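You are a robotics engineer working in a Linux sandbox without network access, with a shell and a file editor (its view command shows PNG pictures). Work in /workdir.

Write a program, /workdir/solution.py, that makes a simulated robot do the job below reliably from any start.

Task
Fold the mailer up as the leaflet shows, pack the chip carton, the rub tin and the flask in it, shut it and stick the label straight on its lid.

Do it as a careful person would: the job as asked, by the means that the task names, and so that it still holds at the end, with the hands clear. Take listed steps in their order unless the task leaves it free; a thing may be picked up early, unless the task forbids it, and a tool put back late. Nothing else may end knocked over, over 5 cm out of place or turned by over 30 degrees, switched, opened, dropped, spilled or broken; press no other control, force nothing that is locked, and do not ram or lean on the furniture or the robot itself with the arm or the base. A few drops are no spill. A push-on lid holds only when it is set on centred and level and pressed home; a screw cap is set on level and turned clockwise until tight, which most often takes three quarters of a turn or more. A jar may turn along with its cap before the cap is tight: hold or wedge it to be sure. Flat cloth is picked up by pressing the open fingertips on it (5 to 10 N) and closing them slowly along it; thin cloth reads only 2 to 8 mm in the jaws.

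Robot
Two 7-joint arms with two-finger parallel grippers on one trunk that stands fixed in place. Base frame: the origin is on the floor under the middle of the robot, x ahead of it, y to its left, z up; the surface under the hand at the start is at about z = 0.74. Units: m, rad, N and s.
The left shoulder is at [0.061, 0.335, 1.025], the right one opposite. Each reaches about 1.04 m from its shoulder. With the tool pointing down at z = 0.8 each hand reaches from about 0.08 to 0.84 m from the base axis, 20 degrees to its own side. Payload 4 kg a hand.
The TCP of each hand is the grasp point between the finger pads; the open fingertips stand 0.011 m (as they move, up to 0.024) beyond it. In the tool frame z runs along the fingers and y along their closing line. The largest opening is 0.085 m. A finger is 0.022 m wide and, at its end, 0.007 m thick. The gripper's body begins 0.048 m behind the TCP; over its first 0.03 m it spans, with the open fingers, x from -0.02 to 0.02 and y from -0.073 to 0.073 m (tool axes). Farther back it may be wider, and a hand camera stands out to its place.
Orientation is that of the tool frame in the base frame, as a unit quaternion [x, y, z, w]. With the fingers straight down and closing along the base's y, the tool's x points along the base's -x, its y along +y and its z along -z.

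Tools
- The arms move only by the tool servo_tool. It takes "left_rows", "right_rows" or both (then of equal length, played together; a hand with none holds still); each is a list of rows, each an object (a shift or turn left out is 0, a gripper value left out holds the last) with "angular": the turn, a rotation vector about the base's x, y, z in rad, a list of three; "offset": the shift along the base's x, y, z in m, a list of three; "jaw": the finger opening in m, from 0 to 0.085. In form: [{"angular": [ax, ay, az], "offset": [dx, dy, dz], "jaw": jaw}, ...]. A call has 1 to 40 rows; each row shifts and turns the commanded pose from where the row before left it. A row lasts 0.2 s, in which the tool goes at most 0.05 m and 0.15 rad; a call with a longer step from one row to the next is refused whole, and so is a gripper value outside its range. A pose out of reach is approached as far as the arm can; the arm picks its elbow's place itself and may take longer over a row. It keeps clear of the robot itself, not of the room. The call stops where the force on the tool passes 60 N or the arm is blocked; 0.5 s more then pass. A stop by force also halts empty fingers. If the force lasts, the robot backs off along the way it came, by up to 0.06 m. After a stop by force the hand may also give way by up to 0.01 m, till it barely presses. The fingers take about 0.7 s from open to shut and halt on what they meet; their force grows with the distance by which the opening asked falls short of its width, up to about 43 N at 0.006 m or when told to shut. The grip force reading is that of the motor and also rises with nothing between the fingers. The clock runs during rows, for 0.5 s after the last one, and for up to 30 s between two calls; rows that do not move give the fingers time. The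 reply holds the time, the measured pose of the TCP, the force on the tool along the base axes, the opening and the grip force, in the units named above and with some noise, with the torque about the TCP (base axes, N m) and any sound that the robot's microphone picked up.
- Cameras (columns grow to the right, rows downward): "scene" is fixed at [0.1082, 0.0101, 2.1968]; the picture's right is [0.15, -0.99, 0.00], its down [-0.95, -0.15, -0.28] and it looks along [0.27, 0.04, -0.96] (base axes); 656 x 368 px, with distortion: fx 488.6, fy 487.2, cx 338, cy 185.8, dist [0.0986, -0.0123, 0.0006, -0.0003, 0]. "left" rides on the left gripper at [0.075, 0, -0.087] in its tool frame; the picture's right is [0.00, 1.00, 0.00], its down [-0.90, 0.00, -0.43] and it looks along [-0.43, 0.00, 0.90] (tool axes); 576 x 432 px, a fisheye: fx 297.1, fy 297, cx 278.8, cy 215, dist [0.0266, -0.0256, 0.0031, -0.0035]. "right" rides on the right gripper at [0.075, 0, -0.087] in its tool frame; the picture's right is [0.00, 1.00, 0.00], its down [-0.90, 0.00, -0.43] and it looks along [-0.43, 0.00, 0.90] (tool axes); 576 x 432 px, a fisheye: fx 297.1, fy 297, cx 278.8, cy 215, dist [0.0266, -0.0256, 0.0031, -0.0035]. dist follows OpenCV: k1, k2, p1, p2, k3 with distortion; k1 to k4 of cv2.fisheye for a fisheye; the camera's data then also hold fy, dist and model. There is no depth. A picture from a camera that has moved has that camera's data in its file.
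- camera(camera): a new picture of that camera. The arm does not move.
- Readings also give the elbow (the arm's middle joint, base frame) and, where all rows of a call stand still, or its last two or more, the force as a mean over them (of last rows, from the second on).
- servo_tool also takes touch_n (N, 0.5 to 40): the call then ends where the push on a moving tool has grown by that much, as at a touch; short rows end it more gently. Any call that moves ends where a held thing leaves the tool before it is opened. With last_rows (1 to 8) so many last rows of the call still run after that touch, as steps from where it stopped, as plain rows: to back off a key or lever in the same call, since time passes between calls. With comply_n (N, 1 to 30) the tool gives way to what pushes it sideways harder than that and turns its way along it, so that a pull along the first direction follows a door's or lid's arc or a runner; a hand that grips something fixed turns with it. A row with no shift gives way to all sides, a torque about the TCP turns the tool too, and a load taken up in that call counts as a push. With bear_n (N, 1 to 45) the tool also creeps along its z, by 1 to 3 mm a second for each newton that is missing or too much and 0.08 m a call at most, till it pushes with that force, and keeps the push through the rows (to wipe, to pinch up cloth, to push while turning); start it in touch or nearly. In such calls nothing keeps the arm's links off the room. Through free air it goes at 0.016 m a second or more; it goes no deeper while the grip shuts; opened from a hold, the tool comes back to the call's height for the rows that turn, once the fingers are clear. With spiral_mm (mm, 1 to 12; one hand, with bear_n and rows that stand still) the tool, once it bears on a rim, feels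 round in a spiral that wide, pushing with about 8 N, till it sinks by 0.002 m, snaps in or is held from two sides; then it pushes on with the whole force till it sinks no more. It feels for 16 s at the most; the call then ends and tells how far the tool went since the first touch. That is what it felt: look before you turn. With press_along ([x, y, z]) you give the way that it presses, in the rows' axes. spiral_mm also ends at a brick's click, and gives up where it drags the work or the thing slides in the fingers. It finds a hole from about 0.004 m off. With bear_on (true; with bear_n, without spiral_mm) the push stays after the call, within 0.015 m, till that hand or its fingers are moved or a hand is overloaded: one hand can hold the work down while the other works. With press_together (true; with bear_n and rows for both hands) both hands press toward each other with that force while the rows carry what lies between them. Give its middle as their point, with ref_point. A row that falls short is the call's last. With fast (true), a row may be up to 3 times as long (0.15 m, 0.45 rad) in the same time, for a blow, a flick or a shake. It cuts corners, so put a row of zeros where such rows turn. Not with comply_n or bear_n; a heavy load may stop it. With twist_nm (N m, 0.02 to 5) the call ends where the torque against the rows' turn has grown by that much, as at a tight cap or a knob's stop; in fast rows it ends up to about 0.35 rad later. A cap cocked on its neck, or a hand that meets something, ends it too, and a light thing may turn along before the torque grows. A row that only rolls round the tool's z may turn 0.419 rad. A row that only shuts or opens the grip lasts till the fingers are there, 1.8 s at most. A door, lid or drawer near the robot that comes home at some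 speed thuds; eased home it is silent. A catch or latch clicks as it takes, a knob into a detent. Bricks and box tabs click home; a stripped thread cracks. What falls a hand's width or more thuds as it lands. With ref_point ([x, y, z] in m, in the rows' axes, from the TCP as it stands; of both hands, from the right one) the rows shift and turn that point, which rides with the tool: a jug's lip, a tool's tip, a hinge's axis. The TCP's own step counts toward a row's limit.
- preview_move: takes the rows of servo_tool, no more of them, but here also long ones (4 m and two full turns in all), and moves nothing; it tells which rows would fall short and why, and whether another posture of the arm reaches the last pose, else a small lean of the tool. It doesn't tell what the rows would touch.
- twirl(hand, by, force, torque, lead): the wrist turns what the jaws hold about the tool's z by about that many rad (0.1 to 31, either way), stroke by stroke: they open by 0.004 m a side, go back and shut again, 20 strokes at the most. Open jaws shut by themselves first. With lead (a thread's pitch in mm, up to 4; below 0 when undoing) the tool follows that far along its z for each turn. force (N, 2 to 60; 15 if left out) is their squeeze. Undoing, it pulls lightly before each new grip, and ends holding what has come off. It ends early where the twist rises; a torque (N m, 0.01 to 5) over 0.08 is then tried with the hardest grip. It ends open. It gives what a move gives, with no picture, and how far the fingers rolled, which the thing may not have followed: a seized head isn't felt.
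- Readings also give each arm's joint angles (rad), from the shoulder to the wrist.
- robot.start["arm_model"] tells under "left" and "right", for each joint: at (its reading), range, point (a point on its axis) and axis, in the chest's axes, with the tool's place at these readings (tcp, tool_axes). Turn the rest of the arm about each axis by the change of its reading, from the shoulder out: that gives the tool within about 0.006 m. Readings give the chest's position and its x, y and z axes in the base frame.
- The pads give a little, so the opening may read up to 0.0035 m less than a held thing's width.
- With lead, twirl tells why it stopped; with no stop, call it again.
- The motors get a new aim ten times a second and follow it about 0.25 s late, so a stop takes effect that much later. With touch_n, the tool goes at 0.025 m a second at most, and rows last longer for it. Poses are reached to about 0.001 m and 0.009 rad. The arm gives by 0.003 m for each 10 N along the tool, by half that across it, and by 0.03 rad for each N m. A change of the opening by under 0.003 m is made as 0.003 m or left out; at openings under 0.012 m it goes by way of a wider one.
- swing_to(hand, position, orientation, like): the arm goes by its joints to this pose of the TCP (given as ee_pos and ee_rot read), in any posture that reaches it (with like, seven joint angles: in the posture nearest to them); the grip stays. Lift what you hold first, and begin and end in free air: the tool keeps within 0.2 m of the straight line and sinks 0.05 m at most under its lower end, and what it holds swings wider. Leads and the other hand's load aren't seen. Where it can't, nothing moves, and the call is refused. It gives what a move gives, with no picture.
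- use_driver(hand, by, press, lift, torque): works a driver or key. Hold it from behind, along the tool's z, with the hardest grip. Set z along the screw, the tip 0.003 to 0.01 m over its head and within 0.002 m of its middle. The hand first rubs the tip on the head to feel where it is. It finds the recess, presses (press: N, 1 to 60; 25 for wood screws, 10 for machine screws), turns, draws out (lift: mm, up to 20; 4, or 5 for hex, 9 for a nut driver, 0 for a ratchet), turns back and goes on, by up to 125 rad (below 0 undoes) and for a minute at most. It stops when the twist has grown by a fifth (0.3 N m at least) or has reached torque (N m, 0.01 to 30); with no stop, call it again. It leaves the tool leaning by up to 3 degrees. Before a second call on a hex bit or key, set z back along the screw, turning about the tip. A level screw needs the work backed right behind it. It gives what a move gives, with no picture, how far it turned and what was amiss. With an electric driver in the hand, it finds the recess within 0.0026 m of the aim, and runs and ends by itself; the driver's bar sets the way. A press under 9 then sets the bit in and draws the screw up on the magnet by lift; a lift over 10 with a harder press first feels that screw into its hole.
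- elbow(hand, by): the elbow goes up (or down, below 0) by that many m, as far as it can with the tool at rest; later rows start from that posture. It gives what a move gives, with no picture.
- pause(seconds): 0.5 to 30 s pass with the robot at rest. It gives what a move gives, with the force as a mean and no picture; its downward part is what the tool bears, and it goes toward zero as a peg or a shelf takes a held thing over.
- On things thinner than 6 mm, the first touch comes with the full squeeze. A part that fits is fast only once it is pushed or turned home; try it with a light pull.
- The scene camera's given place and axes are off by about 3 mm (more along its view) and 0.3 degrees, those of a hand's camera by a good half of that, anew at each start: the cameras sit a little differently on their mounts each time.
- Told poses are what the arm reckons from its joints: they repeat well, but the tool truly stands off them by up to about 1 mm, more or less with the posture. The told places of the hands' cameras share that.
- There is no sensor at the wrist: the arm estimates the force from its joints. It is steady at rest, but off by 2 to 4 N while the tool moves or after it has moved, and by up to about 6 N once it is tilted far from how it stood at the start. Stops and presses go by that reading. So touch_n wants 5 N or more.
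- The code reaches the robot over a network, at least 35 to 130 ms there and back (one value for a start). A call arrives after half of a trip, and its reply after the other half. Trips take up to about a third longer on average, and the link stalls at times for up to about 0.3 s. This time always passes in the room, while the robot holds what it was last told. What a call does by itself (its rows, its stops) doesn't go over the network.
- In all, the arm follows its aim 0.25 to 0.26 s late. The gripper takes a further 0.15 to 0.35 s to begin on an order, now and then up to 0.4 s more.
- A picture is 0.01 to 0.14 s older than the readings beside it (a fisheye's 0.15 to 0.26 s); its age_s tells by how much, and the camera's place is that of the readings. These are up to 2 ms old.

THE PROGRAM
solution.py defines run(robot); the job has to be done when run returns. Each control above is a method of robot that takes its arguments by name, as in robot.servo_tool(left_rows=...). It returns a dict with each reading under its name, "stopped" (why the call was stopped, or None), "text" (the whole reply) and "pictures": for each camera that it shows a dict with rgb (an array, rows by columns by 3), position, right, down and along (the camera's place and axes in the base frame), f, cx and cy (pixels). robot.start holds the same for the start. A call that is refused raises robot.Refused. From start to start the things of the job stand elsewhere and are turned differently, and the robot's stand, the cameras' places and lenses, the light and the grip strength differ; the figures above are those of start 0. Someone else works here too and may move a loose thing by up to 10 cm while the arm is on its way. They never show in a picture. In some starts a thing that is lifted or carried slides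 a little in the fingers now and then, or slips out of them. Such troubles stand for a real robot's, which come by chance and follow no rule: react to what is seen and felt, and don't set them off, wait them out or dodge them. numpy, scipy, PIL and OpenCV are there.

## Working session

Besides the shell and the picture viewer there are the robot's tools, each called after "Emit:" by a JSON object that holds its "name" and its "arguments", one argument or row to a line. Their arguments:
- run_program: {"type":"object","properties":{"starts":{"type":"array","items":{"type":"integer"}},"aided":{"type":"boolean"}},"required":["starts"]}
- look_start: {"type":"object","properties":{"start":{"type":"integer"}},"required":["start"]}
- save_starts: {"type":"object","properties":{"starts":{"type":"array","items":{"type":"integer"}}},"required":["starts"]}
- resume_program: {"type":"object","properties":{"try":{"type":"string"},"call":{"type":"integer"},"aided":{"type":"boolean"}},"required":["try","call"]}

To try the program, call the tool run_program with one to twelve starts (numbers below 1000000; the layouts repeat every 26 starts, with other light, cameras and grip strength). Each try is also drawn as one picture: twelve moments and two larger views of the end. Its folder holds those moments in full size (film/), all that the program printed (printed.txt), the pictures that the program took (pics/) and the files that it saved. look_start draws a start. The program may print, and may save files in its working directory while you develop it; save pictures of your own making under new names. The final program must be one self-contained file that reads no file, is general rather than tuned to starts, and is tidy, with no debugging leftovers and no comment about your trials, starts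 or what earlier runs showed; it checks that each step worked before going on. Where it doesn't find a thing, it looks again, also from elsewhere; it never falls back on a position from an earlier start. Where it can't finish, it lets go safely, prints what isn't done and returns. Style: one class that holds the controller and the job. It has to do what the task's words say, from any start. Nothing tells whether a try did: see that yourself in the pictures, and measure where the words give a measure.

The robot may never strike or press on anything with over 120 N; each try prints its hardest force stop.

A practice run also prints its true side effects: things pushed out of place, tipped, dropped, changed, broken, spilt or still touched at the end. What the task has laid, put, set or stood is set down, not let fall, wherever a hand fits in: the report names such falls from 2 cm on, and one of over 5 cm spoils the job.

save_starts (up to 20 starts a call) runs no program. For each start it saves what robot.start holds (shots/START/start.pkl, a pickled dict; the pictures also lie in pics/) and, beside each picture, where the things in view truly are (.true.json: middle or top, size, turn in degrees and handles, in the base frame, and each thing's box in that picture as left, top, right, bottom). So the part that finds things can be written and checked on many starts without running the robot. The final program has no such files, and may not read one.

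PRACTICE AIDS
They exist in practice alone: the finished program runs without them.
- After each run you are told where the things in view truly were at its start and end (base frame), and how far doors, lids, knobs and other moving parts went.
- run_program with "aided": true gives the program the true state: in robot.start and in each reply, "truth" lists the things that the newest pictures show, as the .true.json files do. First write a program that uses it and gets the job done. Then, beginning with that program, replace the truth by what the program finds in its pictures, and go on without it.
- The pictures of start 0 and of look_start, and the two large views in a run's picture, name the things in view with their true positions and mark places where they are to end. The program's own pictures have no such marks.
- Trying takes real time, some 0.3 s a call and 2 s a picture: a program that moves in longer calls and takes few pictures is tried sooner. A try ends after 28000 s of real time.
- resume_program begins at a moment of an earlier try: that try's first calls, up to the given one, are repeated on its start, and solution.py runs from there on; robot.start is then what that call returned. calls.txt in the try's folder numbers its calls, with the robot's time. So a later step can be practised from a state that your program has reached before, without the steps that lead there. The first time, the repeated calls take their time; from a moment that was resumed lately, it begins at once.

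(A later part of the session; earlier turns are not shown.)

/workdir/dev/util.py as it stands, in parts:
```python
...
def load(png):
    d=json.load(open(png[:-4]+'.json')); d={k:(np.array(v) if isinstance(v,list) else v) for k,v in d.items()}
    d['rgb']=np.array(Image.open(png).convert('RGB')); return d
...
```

```bash
cd /workdir; python - <<E
import json
j=json.load(open('shots/17/pics/000_scene.true.json'))
print(type(j), list(j)[:5] if isinstance(j,dict) else '')
k=[k for k in j if isinstance(j[k],list)][0]
for t in j[k]:
    if not t['name'].startswith('mailer '): print(t)
E
ls runs/052_start17 runs/052_start17/pics; cat runs/052_start17/log.txt | cut -c1-250 | tail -30; cat runs/051_start17/log.txt | cut -c1-250 | tail -30
```

```text
<class 'dict'> ['time_s', 'things']
{'name': 'mailer', 'centre': [0.435, 0.029, 0.741], 'size': [0.196, 0.118, 0.003], 'yaw': -86.0, 'tilt': 0, 'foot_top_z': [0.74, 0.743], 'box': [291, 162, 338, 215]}
{'name': 'chip carton', 'centre': [0.531, 0.374, 0.748], 'size': [0.095, 0.052, 0.016], 'yaw': 33.0, 'tilt': 0, 'foot_top_z': [0.74, 0.756]}
{'name': 'rub tin', 'centre': [0.609, 0.51, 0.748], 'size': [0.091, 0.055, 0.016], 'yaw': 135.0, 'tilt': 0, 'foot_top_z': [0.74, 0.756], 'box': [331, 75, 346, 92]}
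{'name': 'flask', 'centre': [0.698, 0.334, 0.748], 'size': [0.099, 0.046, 0.016], 'yaw': 78.0, 'tilt': 0, 'foot_top_z': [0.74, 0.756], 'box': [359, 100, 371, 121]}
{'name': 'label', 'centre': [0.462, -0.363, 0.815], 'size': [0.092, 0.096, 0.0], 'yaw': -58.0, 'tilt': 0, 'foot_top_z': [0.814, 0.816], 'box': [322, 269, 371, 321]}
runs/052_start17:
calls.txt
film
film.png
log.txt
pics
printed.txt
solution.py

runs/052_start17/pics:
338_left.json
338_left.png
339_scene.json
339_scene.png
341_left.json
341_left.png
343_left.json
343_left.png
345_left.json
345_left.png
349_right.json
349_right.png
2 616s  r(47,-10,152) e(0,-0,-0) F(-0,-2,2)  | bw=91 fw=89 liw=98 llw=100 low=90 lwt=82 l=91 row=90 rwt=82 tf=88
3 pic left bw=91 fw=89 liw=98 llw=100 low=90 lwt=82 l=91 riw=98 row=90 rwt=82 tf=88
{'name': 'label', 'centre': [0.556, -0.003, 0.859], 'size': [0.092, 0.096, 0.0], 'yaw': -88.0, 'tilt': 47, 'foot_top_z': [0.817, 0.901]}
4 618s  r(47,-10,133) e(-0,-0,-1) F(-1,-1,2)  | 
5 pic left bw=91 fw=89 liw=98 llw=100 low=90 lwt=82 l=91 riw=98 row=90 rwt=82 tf=88
{'name': 'label', 'centre': [0.56, -0.001, 0.847], 'size': [0.092, 0.096, 0.0], 'yaw': -94.0, 'tilt': 40, 'foot_top_z': [0.811, 0.882]}
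6 620s  r(47,-29,94) e(0,-0,-1) F(-1,1,4)  | 
7 pic left bw=91 fw=89 liw=98 llw=100 low=90 lwt=82 l=91 riw=98 row=90 rwt=82 tf=89
{'name': 'label', 'centre': [0.552, -0.001, 0.828], 'size': [0.092, 0.096, 0.0], 'yaw': -101.0, 'tilt': 14, 'foot_top_z': [0.814, 0.842]}
8 626s travel l(5,30,90) e(-0,0,-0) F(-0,1,1)  | 
   q 0.6,0.8,0.4,1.5,-0.9,1.0,-1.3 sw-16
9 628s  l(5,30,80) e(0,0,12) F(-0,2,3) TOUCH | 
{'name': 'label', 'centre': [0.551, -0.001, 0.827], 'size': [0.092, 0.096, 0.0], 'yaw': -100.0, 'tilt': 18, 'foot_top_z': [0.813, 0.842]}
10 629s grip r(47,-28,93) e(0,0,-1) F(-1,-1,1) o14  | 
11 pic right bw=91 fw=89 liw=98 llw=100 low=90 lwt=82 l=91 riw=98 row=90 rwt=82 tf=88
12 632s  r(60,-40,100) e(-13,15,-9) F(-1,-1,2) o14  right hand out of reach, approached as far as the arm can: row 6 (row 6: joint 4 at its end (1 is at the shoulder); short by 0.003 m and 0.0 rad) | 
('right', [-0.14, 1.449, -1.152, 2.531, -0.223, -1.644, 2.449])
2 pic right bw=91 fw=89 lfe=90 liw=98 llw=100 low=90 lwt=82 l=91 riw=98 row=90 rwt=82 tf=88
3 571s travel l(-250,-100,200) e(0,-0,0) F(0,1,-2)  | 
   q 0.6,0.3,0.6,1.8,-0.2,1.1,-1.5 sw-10
   cost 0.29, via rest 0.00 sw26
4 575s to rest r(270,-41,170) e(1,-1,0) F(-1,0,-0)  | M?(-277,294,0) y-35 t0
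5 579s swing r(270,-40,170) e(-0,0,0) F(-0,-0,0)  | M?(-277,294,0) y-35 t0
6 584s travel r(48,-66,81) e(-0,1,0) F(-2,-2,4) o24  | M?(-277,294,0) y-35 t0
   q -1.3,1.4,-0.6,1.5,-0.4,1.4,-2.2 sw36
7 586s  r(22,-36,76) e(-0,0,1) F(-3,-1,3) o24  | M?(-277,294,0) y-35 t0
8 pic right bw=91 fw=89 lfe=90 liw=98 llw=100 low=90 lwt=82 l=91 riw=98 row=90 rwt=82 tf=88 M?(-277,294,0) y-35 t0
9 587s grip r(22,-35,78) e(0,1,2) F(-2,-3,7)  | M?(-277,294,0) y-35 t0
{'name': 'label', 'centre': [0.459, -0.366, 0.818], 'size': [0.092, 0.096, 0.0], 'yaw': -55.0, 'tilt': 0, 'foot_top_z': [0.815, 0.821]}
10 589s peel r(23,-32,98) e(0,-0,1) F(-2,-1,0)  | M?(-277,294,0) y-35 t0
11 pic scene bw=91 fw=89 lfe=90 liw=98 llw=100 low=90 lwt=82 l=91 riw=98 row=90 rwt=82 tf=88 M?(-277,294,0) y-35 t0
{'name': 'label', 'centre': [0.461, -0.365, 0.83], 'size': [0.092, 0.096, 0.0], 'yaw': -55.0, 'tilt': 17, 'foot_top_z': [0.815, 0.845]}
12 592s peel r(23,-18,158) e(0,0,-0) F(-2,-1,0)  | M?(-277,294,0) y-35 t0
13 pic scene bw=91 fw=89 lfe=90 liw=98 llw=100 low=90 lwt=82 l=91 riw=98 row=90 rwt=82 tf=88 M?(-277,294,0) y-35 t0
14 pic right bw=91 fw=89 lfe=90 liw=98 llw=100 low=90 lwt=82 l=91 riw=98 row=90 rwt=82 tf=88 M?(-277,294,0) y-35 t0
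{'name': 'label', 'centre': [0.466, -0.361, 0.874], 'size': [0.092, 0.096, 0.0], 'yaw': -56.0, 'tilt': 42, 'foot_top_z': [0.841, 0.906]} {'name': 'label feeder', 'centre': [0.488, -0.346, 0.777], 'size': [0.12, 0.118, 0.075], 'yaw': -55.0, 'tilt': 0,
   cost 0.25, via rest 0.00 sw25
15 601s to rest r(270,-40,170) e(-0,0,-0) F(-1,-0,-0)  | 
16 606s swing r(270,-40,170) e(0,0,-0) F(-0,-1,1)  | 
17 609s travel r(48,-20,164) e(0,0,1) F(-1,-1,2)  | 
   q -0.1,0.8,-0.7,2.4,0.1,-0.9,1.7 sw28
18 615s travel l(-99,1,120) e(0,1,0) F(-1,3,3)  | 
   q -0.4,0.8,-0.4,1.7,-0.8,0.9,2.2 sw18
19 pic left bw=91 fw=89 lfe=90? liw=98 llw=100 low=90 lwt=82 l=91 riw=98? row=90 rwt=82 tf=88
{'name': 'label', 'centre': [0.544, 0.003, 0.872], 'size': [0.092, 0.096, 0.0], 'yaw': -80.0, 'tilt': 46, 'foot_top_z': [0.833, 0.911]}
```

View /workdir/start0/pics/000_scene.png

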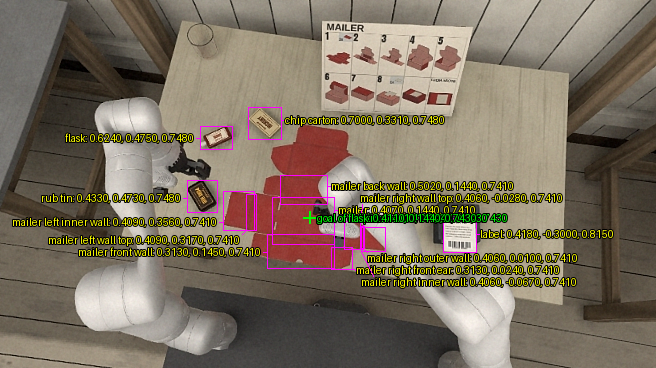

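```bash
cd /workdir; python - <<E
from PIL import Image
fs=['runs/052_start17/pics/%s.png'%n for n in ('338_left','341_left','345_left','349_right')]
o=Image.new('RGB',(1152,864))
for i,f in enumerate(fs): o.paste(Image.open(f),(i%2*576,i//2*432))
o.save('pics/m.png')
E
tail -22 runs/052_start17/solution.py; ls pics | head -50
```

```text
def setframe(c,t):
    c.C=vec(*t['centre'][:2],0.74); c.yaw=t['yaw']; c.M=turn(Z,c.yaw)
def take_label(c,phi):
    h='right'; setframe(c,c.T['label']); e=vec(0,-0.048,0.075)
    G=lambda *a,**k: label_grip(phi,*a,**k)
    peel=[G(35*t,e+vec(0,0.014*t*t,0.045*t),tilt=8*(1-t)) for t in np.linspace(0,1,6)]+[G(35,e+vec(0,0.02,0.09))]
    c.travel(h,G(0,e,0.04,0.024,8),0.14,[G(0,e,0,0.024,8)]+peel)
    c.run(h,[G(0,e,0,0.024,8)],0.06); c.pic(h); c.grip(h,0); log(c.T['label'])
    c.run(h,peel[:4],0.03,'peel'); c.pic('scene'); log(c.T['label']); c.run(h,peel[4:],0.03,'peel'); c.pic('scene'); c.pic(h); log(c.T['label'],c.T.get('label feeder'))
def run(robot):
    c=Core(robot); c.C=vec(0.541,0.03,0.74); c.yaw=-90; c.M=turn(Z,-90); h='right'
    def G(slope,edge,**k):
        p,R,j=label_grip(40,slope,edge,**k); n=turn(X,-slope)@Z
        return p,turn(n,-10)@R,j
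    def E(v,z): return vec(0.025,v,0.074+z)
    c.run(h,[G(35,E(-0.02,0.085))],0.05); c.pic('left'); log(c.T['label'])
    c.run(h,[G(35,E(-0.02,0.066))],0.03); c.pic('left'); log(c.T['label'])
    c.run(h,[G(35,E(-0.027,0.055)),G(33,E(-0.034,0.04)),G(30,E(-0.039,0.026))],0.03); c.pic('left'); log(c.T['label'])
    R=lean(-X,-25,0)
    c.travel('left',(vec(0.005,0.03,0.09),R,0.0),0.11); c.run('left',[(vec(0.005,0.03,0.068),R,0.0)],0.02,touch_n=6); log(c.T['label'])
    c.grip(h,0.014); c.pic(h); c.run(h,[G(30,E(-0.039,0.026),back=0.04,jaw=0.014)],0.02); c.pic(h); c.shift(h,vec(0.08,-0.03,0.05)); c.pic('left'); log(c.T['label'])
    c.shift('left',0.06*Z);c.pic('left'); log(c.T['label'])
a.png
all0.png
all1.png
all2.png
b.png
grip.png
grip2.png
m.png
tiles.png
```

View /workdir/pics/m.png

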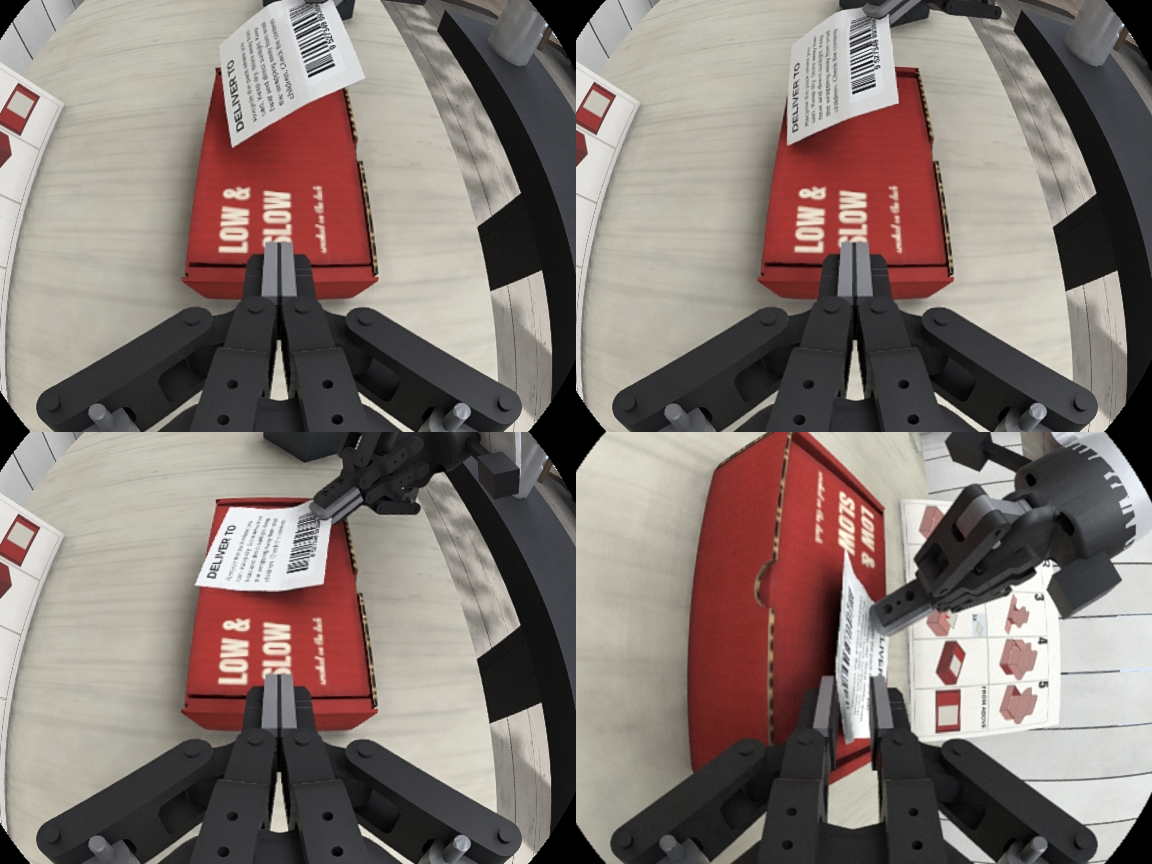

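```bash
cd /workdir; python - <<E
from PIL import Image
a=Image.open('runs/052_start17/pics/349_right.png').crop((320,50,500,310)).resize((720,1040),Image.LANCZOS).rotate(90,expand=True)
b=Image.open('start0/pics/000_scene.png').crop((315,15,470,125)).resize((1040,738),Image.LANCZOS)
o=Image.new('RGB',(1040,1460)); o.paste(a,(0,0)); o.paste(b,(0,722)); o=o.resize((780,1095)); o.save('pics/m.png')
E
cat start0/pics/000_scene.true.json 2>/dev/null | grep -i goal | head; python - <<E
import json
for s in (0,17,5):
  for cam in ('scene','left','right'):
    j=json.load(open(f'/workdir/shots/{s}/pics/000_{cam}.true.json'))
    print(s,cam,[ (t['name'],t.get('centre')) for t in j['things'] if 'goal' in t['name'] or 'inside' in t['name'] or 'label' in t['name']], [k for k in j])
E
```

```text
0 scene [('mailer inside', None), ('label', [0.418, -0.3, 0.815])] ['time_s', 'things']
0 left [('mailer inside', None), ('label', [0.418, -0.3, 0.815])] ['time_s', 'things']
0 right [('mailer inside', None), ('label', [0.418, -0.3, 0.815])] ['time_s', 'things']
17 scene [('mailer inside', None), ('label', [0.462, -0.363, 0.815])] ['time_s', 'things']
17 left [('mailer inside', None), ('label', [0.462, -0.363, 0.815])] ['time_s', 'things']
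17 right [('mailer inside', None), ('label', [0.462, -0.363, 0.815])] ['time_s', 'things']
5 scene [('mailer inside', None), ('label', [0.424, -0.419, 0.815]), ('label feeder', [0.459, -0.423, 0.777])] ['time_s', 'things']
5 left [('mailer inside', None), ('label', [0.424, -0.419, 0.815]), ('label feeder', [0.459, -0.423, 0.777])] ['time_s', 'things']
5 right [('mailer inside', None), ('label', [0.424, -0.419, 0.815]), ('label feeder', [0.459, -0.423, 0.777])] ['time_s', 'things']
```

View /workdir/pics/m.png

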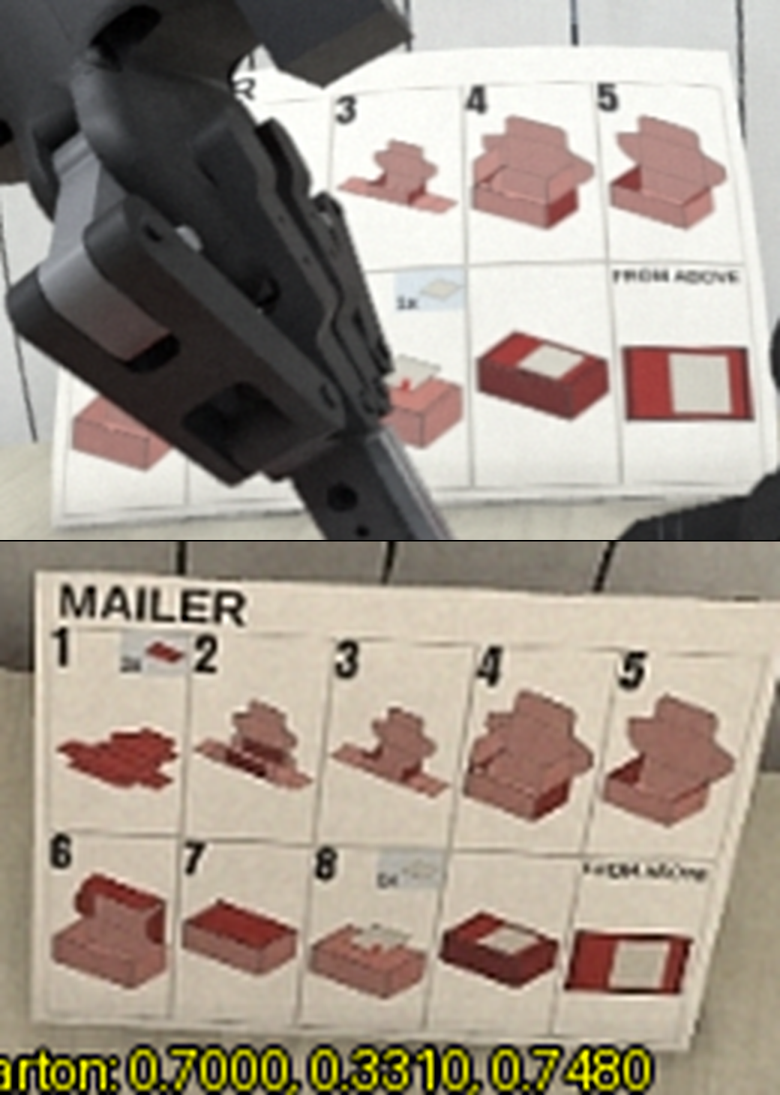

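```bash
cd /workdir/dev; cat off.py; ./S 059 | tail -30; ./S -r 059 440 491 | cut -c1-170
```

```text
"""offline harness for the perception"""
import pickle,json,glob,sys,time
from PIL import Image
exec(open('/workdir/dev/src/1_model.py').read())
np.set_printoptions(precision=3,suppress=True,linewidth=200)
exec('class Sight:\n'+open('/workdir/dev/src/3_sight.py').read())
class Off(Sight):
    def __init__(s):
        s.mounts={h:np.zeros(6) for h in SIDES}; s.mount_information=np.diag(1/np.tile([0.002]*3+[0.0035]*3,2)**2)
        s.table_colour={h:np.full(3,190.) for h in SIDES}; s.bends=dict.fromkeys(HINGES,0.0); s.goods={}; s.box=s.label=None; s.robot=s
    def pause(s,t): pass
    def camera(s,camera): return {'pictures':{camera:s.pic}}
    def arm(s,h):
        R=Rotation.from_quat(s.now[h+'_ee_rot']).as_matrix(); j=s.now[h+'_opening']; c,r=hull((np.array(s.now[h+'_ee_pos'])+R[:,2]*tip_length(j),R,j))
        fore=np.linspace(np.array(s.now[h+'_ee_pos'])-0.31*R[:,2],s.now[h+'_elbow'],6)
        return np.vstack([c,fore]),np.r_[r,[0.055]*6]
    def see(s,h,pic,now): s.pic,s.now=pic,now; return s.view(h)
def err(p,t,per=360): return '(%.1f,%.1f,%.1f)'%(*((p[:2]-t['centre'][:2])*1000),(p[2]-t['yaw']+per/2)%per-per/2)
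# 059_start17
== shut the lid @416 915.1s
  [435] 542,101,-92 err (-0.5,-0.0,-0.4) 0.97 l=2/2 t=58/54 lw=98/100 rw=97/100
  [450, 452] 538,103,-91 err (-1.5,-1.3,0.3) 0.77 l=89/67 t=88/104 lw=98/100 rw=97/100
  [450, 452] 537,103,-90 err (-1.5,-1.6,0.5) 0.82 l=32/67 t=58/104 lw=98/100 rw=97/100
== shut the lid @452 989.4s
  [474] 537,103,-91 err (-1.7,-1.6,0.2) 0.90 l=34/66 t=63/104 lw=98/100 rw=97/100
  [489, 491] 538,103,-90 err (-1.9,-1.2,0.6) 0.83 l=95/91 t=89/88 lw=98/100 rw=97/100
  [489, 491] 537,103,-90 err (-2.0,-1.5,0.8) 0.81 l=35/91 t=61/88 lw=98/100 rw=97/100
 END 1067s
440 972s shut<act l(-1,-25,95) F(1,-1,6) o50.0  | l=60
441 974s shut<act l(-0,-48,93) F(-1,3,10)  | l=67 t=104
442 976s shut<act l(-0,-43,92) F(-3,5,29)  | flask(532,101,795,0,17) fw=85 t=101
443 977s shut<act l(-0,-41,91) F(-5,6,32)  | flask(532,102,796,0,20) tin(539,102,767,-3,0)
444 978s shut<act l(-0,-45,93) F(-2,7,18)  | l=69
445 980s shut<act l(-0,-55,140) F(-0,1,-2)  | flask(534,103,783,1,0) fw=88 l=67 mailer(539,101,741,-91,0) t=104
446 982s let_go<shut r(106,2,118) F(1,-1,2)
447 984s travel<post r(290,-9,200) F(-0,-1,1)
448 987s travel<post l(-140,-24,200) F(-1,-1,-2)
  FIT look [450, 452] 538,103,-91 err (-1.5,-1.3,0.3) share 0.77 l=89/67 t=88/104 lw=98/100 rw=97/100 0.3s
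  FIT look [450, 452] 537,103,-90 err (-1.5,-1.6,0.5) share 0.82 l=32/67 t=58/104 lw=98/100 rw=97/100 0.3s
== shut the lid @452 989.4s
453 993s travel<post l(-290,-21,200) F(0,1,-1)
454 996s travel<press r(103,-0,79) F(1,-1,2)
  FIT watch [456] 537,103,-92 err (-1.7,-1.8,-0.9) share 0.79  0.1s
457 998s press<hold_rim r(103,-0,72) F(1,-2,4)
458 999s bear<press r(102,-0,71) F(2,-3,11)
459 999s bear<press r(103,-0,71) F(1,-3,14)
460 1003s travel<hold_tuck l(-103,-68,169) F(-1,3,6) o50.3
461 1005s hold_tuck<fold_tuck l(-50,-40,168) F(-3,4,5) o50.3
462 1006s hold_tuck<fold_tuck l(-50,-39,169) F(-2,5,5) o20.3
463 1007s hold_tuck<fold_tuck l(-50,-39,169) F(-2,5,5)
464 1010s fold_tuck<shut l(-50,100,207) F(-3,1,5)
466 1016s fold_tuck<shut l(-51,28,208) F(-2,4,5)
467 1019s fold_tuck<shut l(-50,24,174) F(-1,3,7)
469 1027s fold_tuck<shut l(-50,27,208) F(-1,2,3)
470 1028s let_go<fold_tuck l(-51,27,208) F(-1,2,3) o26.8
471 1029s let_go<fold_tuck l(-104,4,223) F(-1,4,5) o26.8
472 1034s travel<post l(-140,-19,200) F(-0,0,-1)
  FIT look [474] 537,103,-91 err (-1.7,-1.6,0.2) share 0.90 l=34/66 t=63/104 lw=98/100 rw=97/100 0.4s
475 1038s travel<shut l(-0,77,239) F(-0,-1,1)
476 1042s shut<act l(-1,34,177) F(-0,2,-1) o82.5
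477 1045s shut<act l(-1,-7,139) F(0,1,-1) o57.2
478 1048s shut<act l(-1,-19,110) F(-0,2,1) o48.1  | l=76 t=100
479 1050s shut<act l(-0,-25,94) F(0,2,3) o48.1  | l=87 t=92
480 1052s shut<act l(-0,-52,85) F(0,0,-0)
481 1054s shut<act l(-0,-55,74) F(0,2,1)  | l=89
482 1055s shut<act l(-1,-55,71) F(-1,1,4)  | l=91 t=88
483 1056s shut<act l(-0,-56,79) F(-0,1,-3)
484 1058s shut<act l(-1,-56,139) F(0,1,-3)
485 1059s let_go<shut r(104,-0,120) F(-0,-1,1)
486 1062s travel<post r(290,-16,200) F(-0,0,1)
487 1064s travel<post l(-140,-20,199) F(0,0,-0)
  FIT look [489, 491] 538,103,-90 err (-1.9,-1.2,0.6) share 0.83 l=95/91 t=89/88 lw=98/100 rw=97/100 0.2s
  FIT look [489, 491] 537,103,-90 err (-2.0,-1.5,0.8) share 0.81 l=35/91 t=61/88 lw=98/100 rw=97/100 0.2s
END 1067s
```

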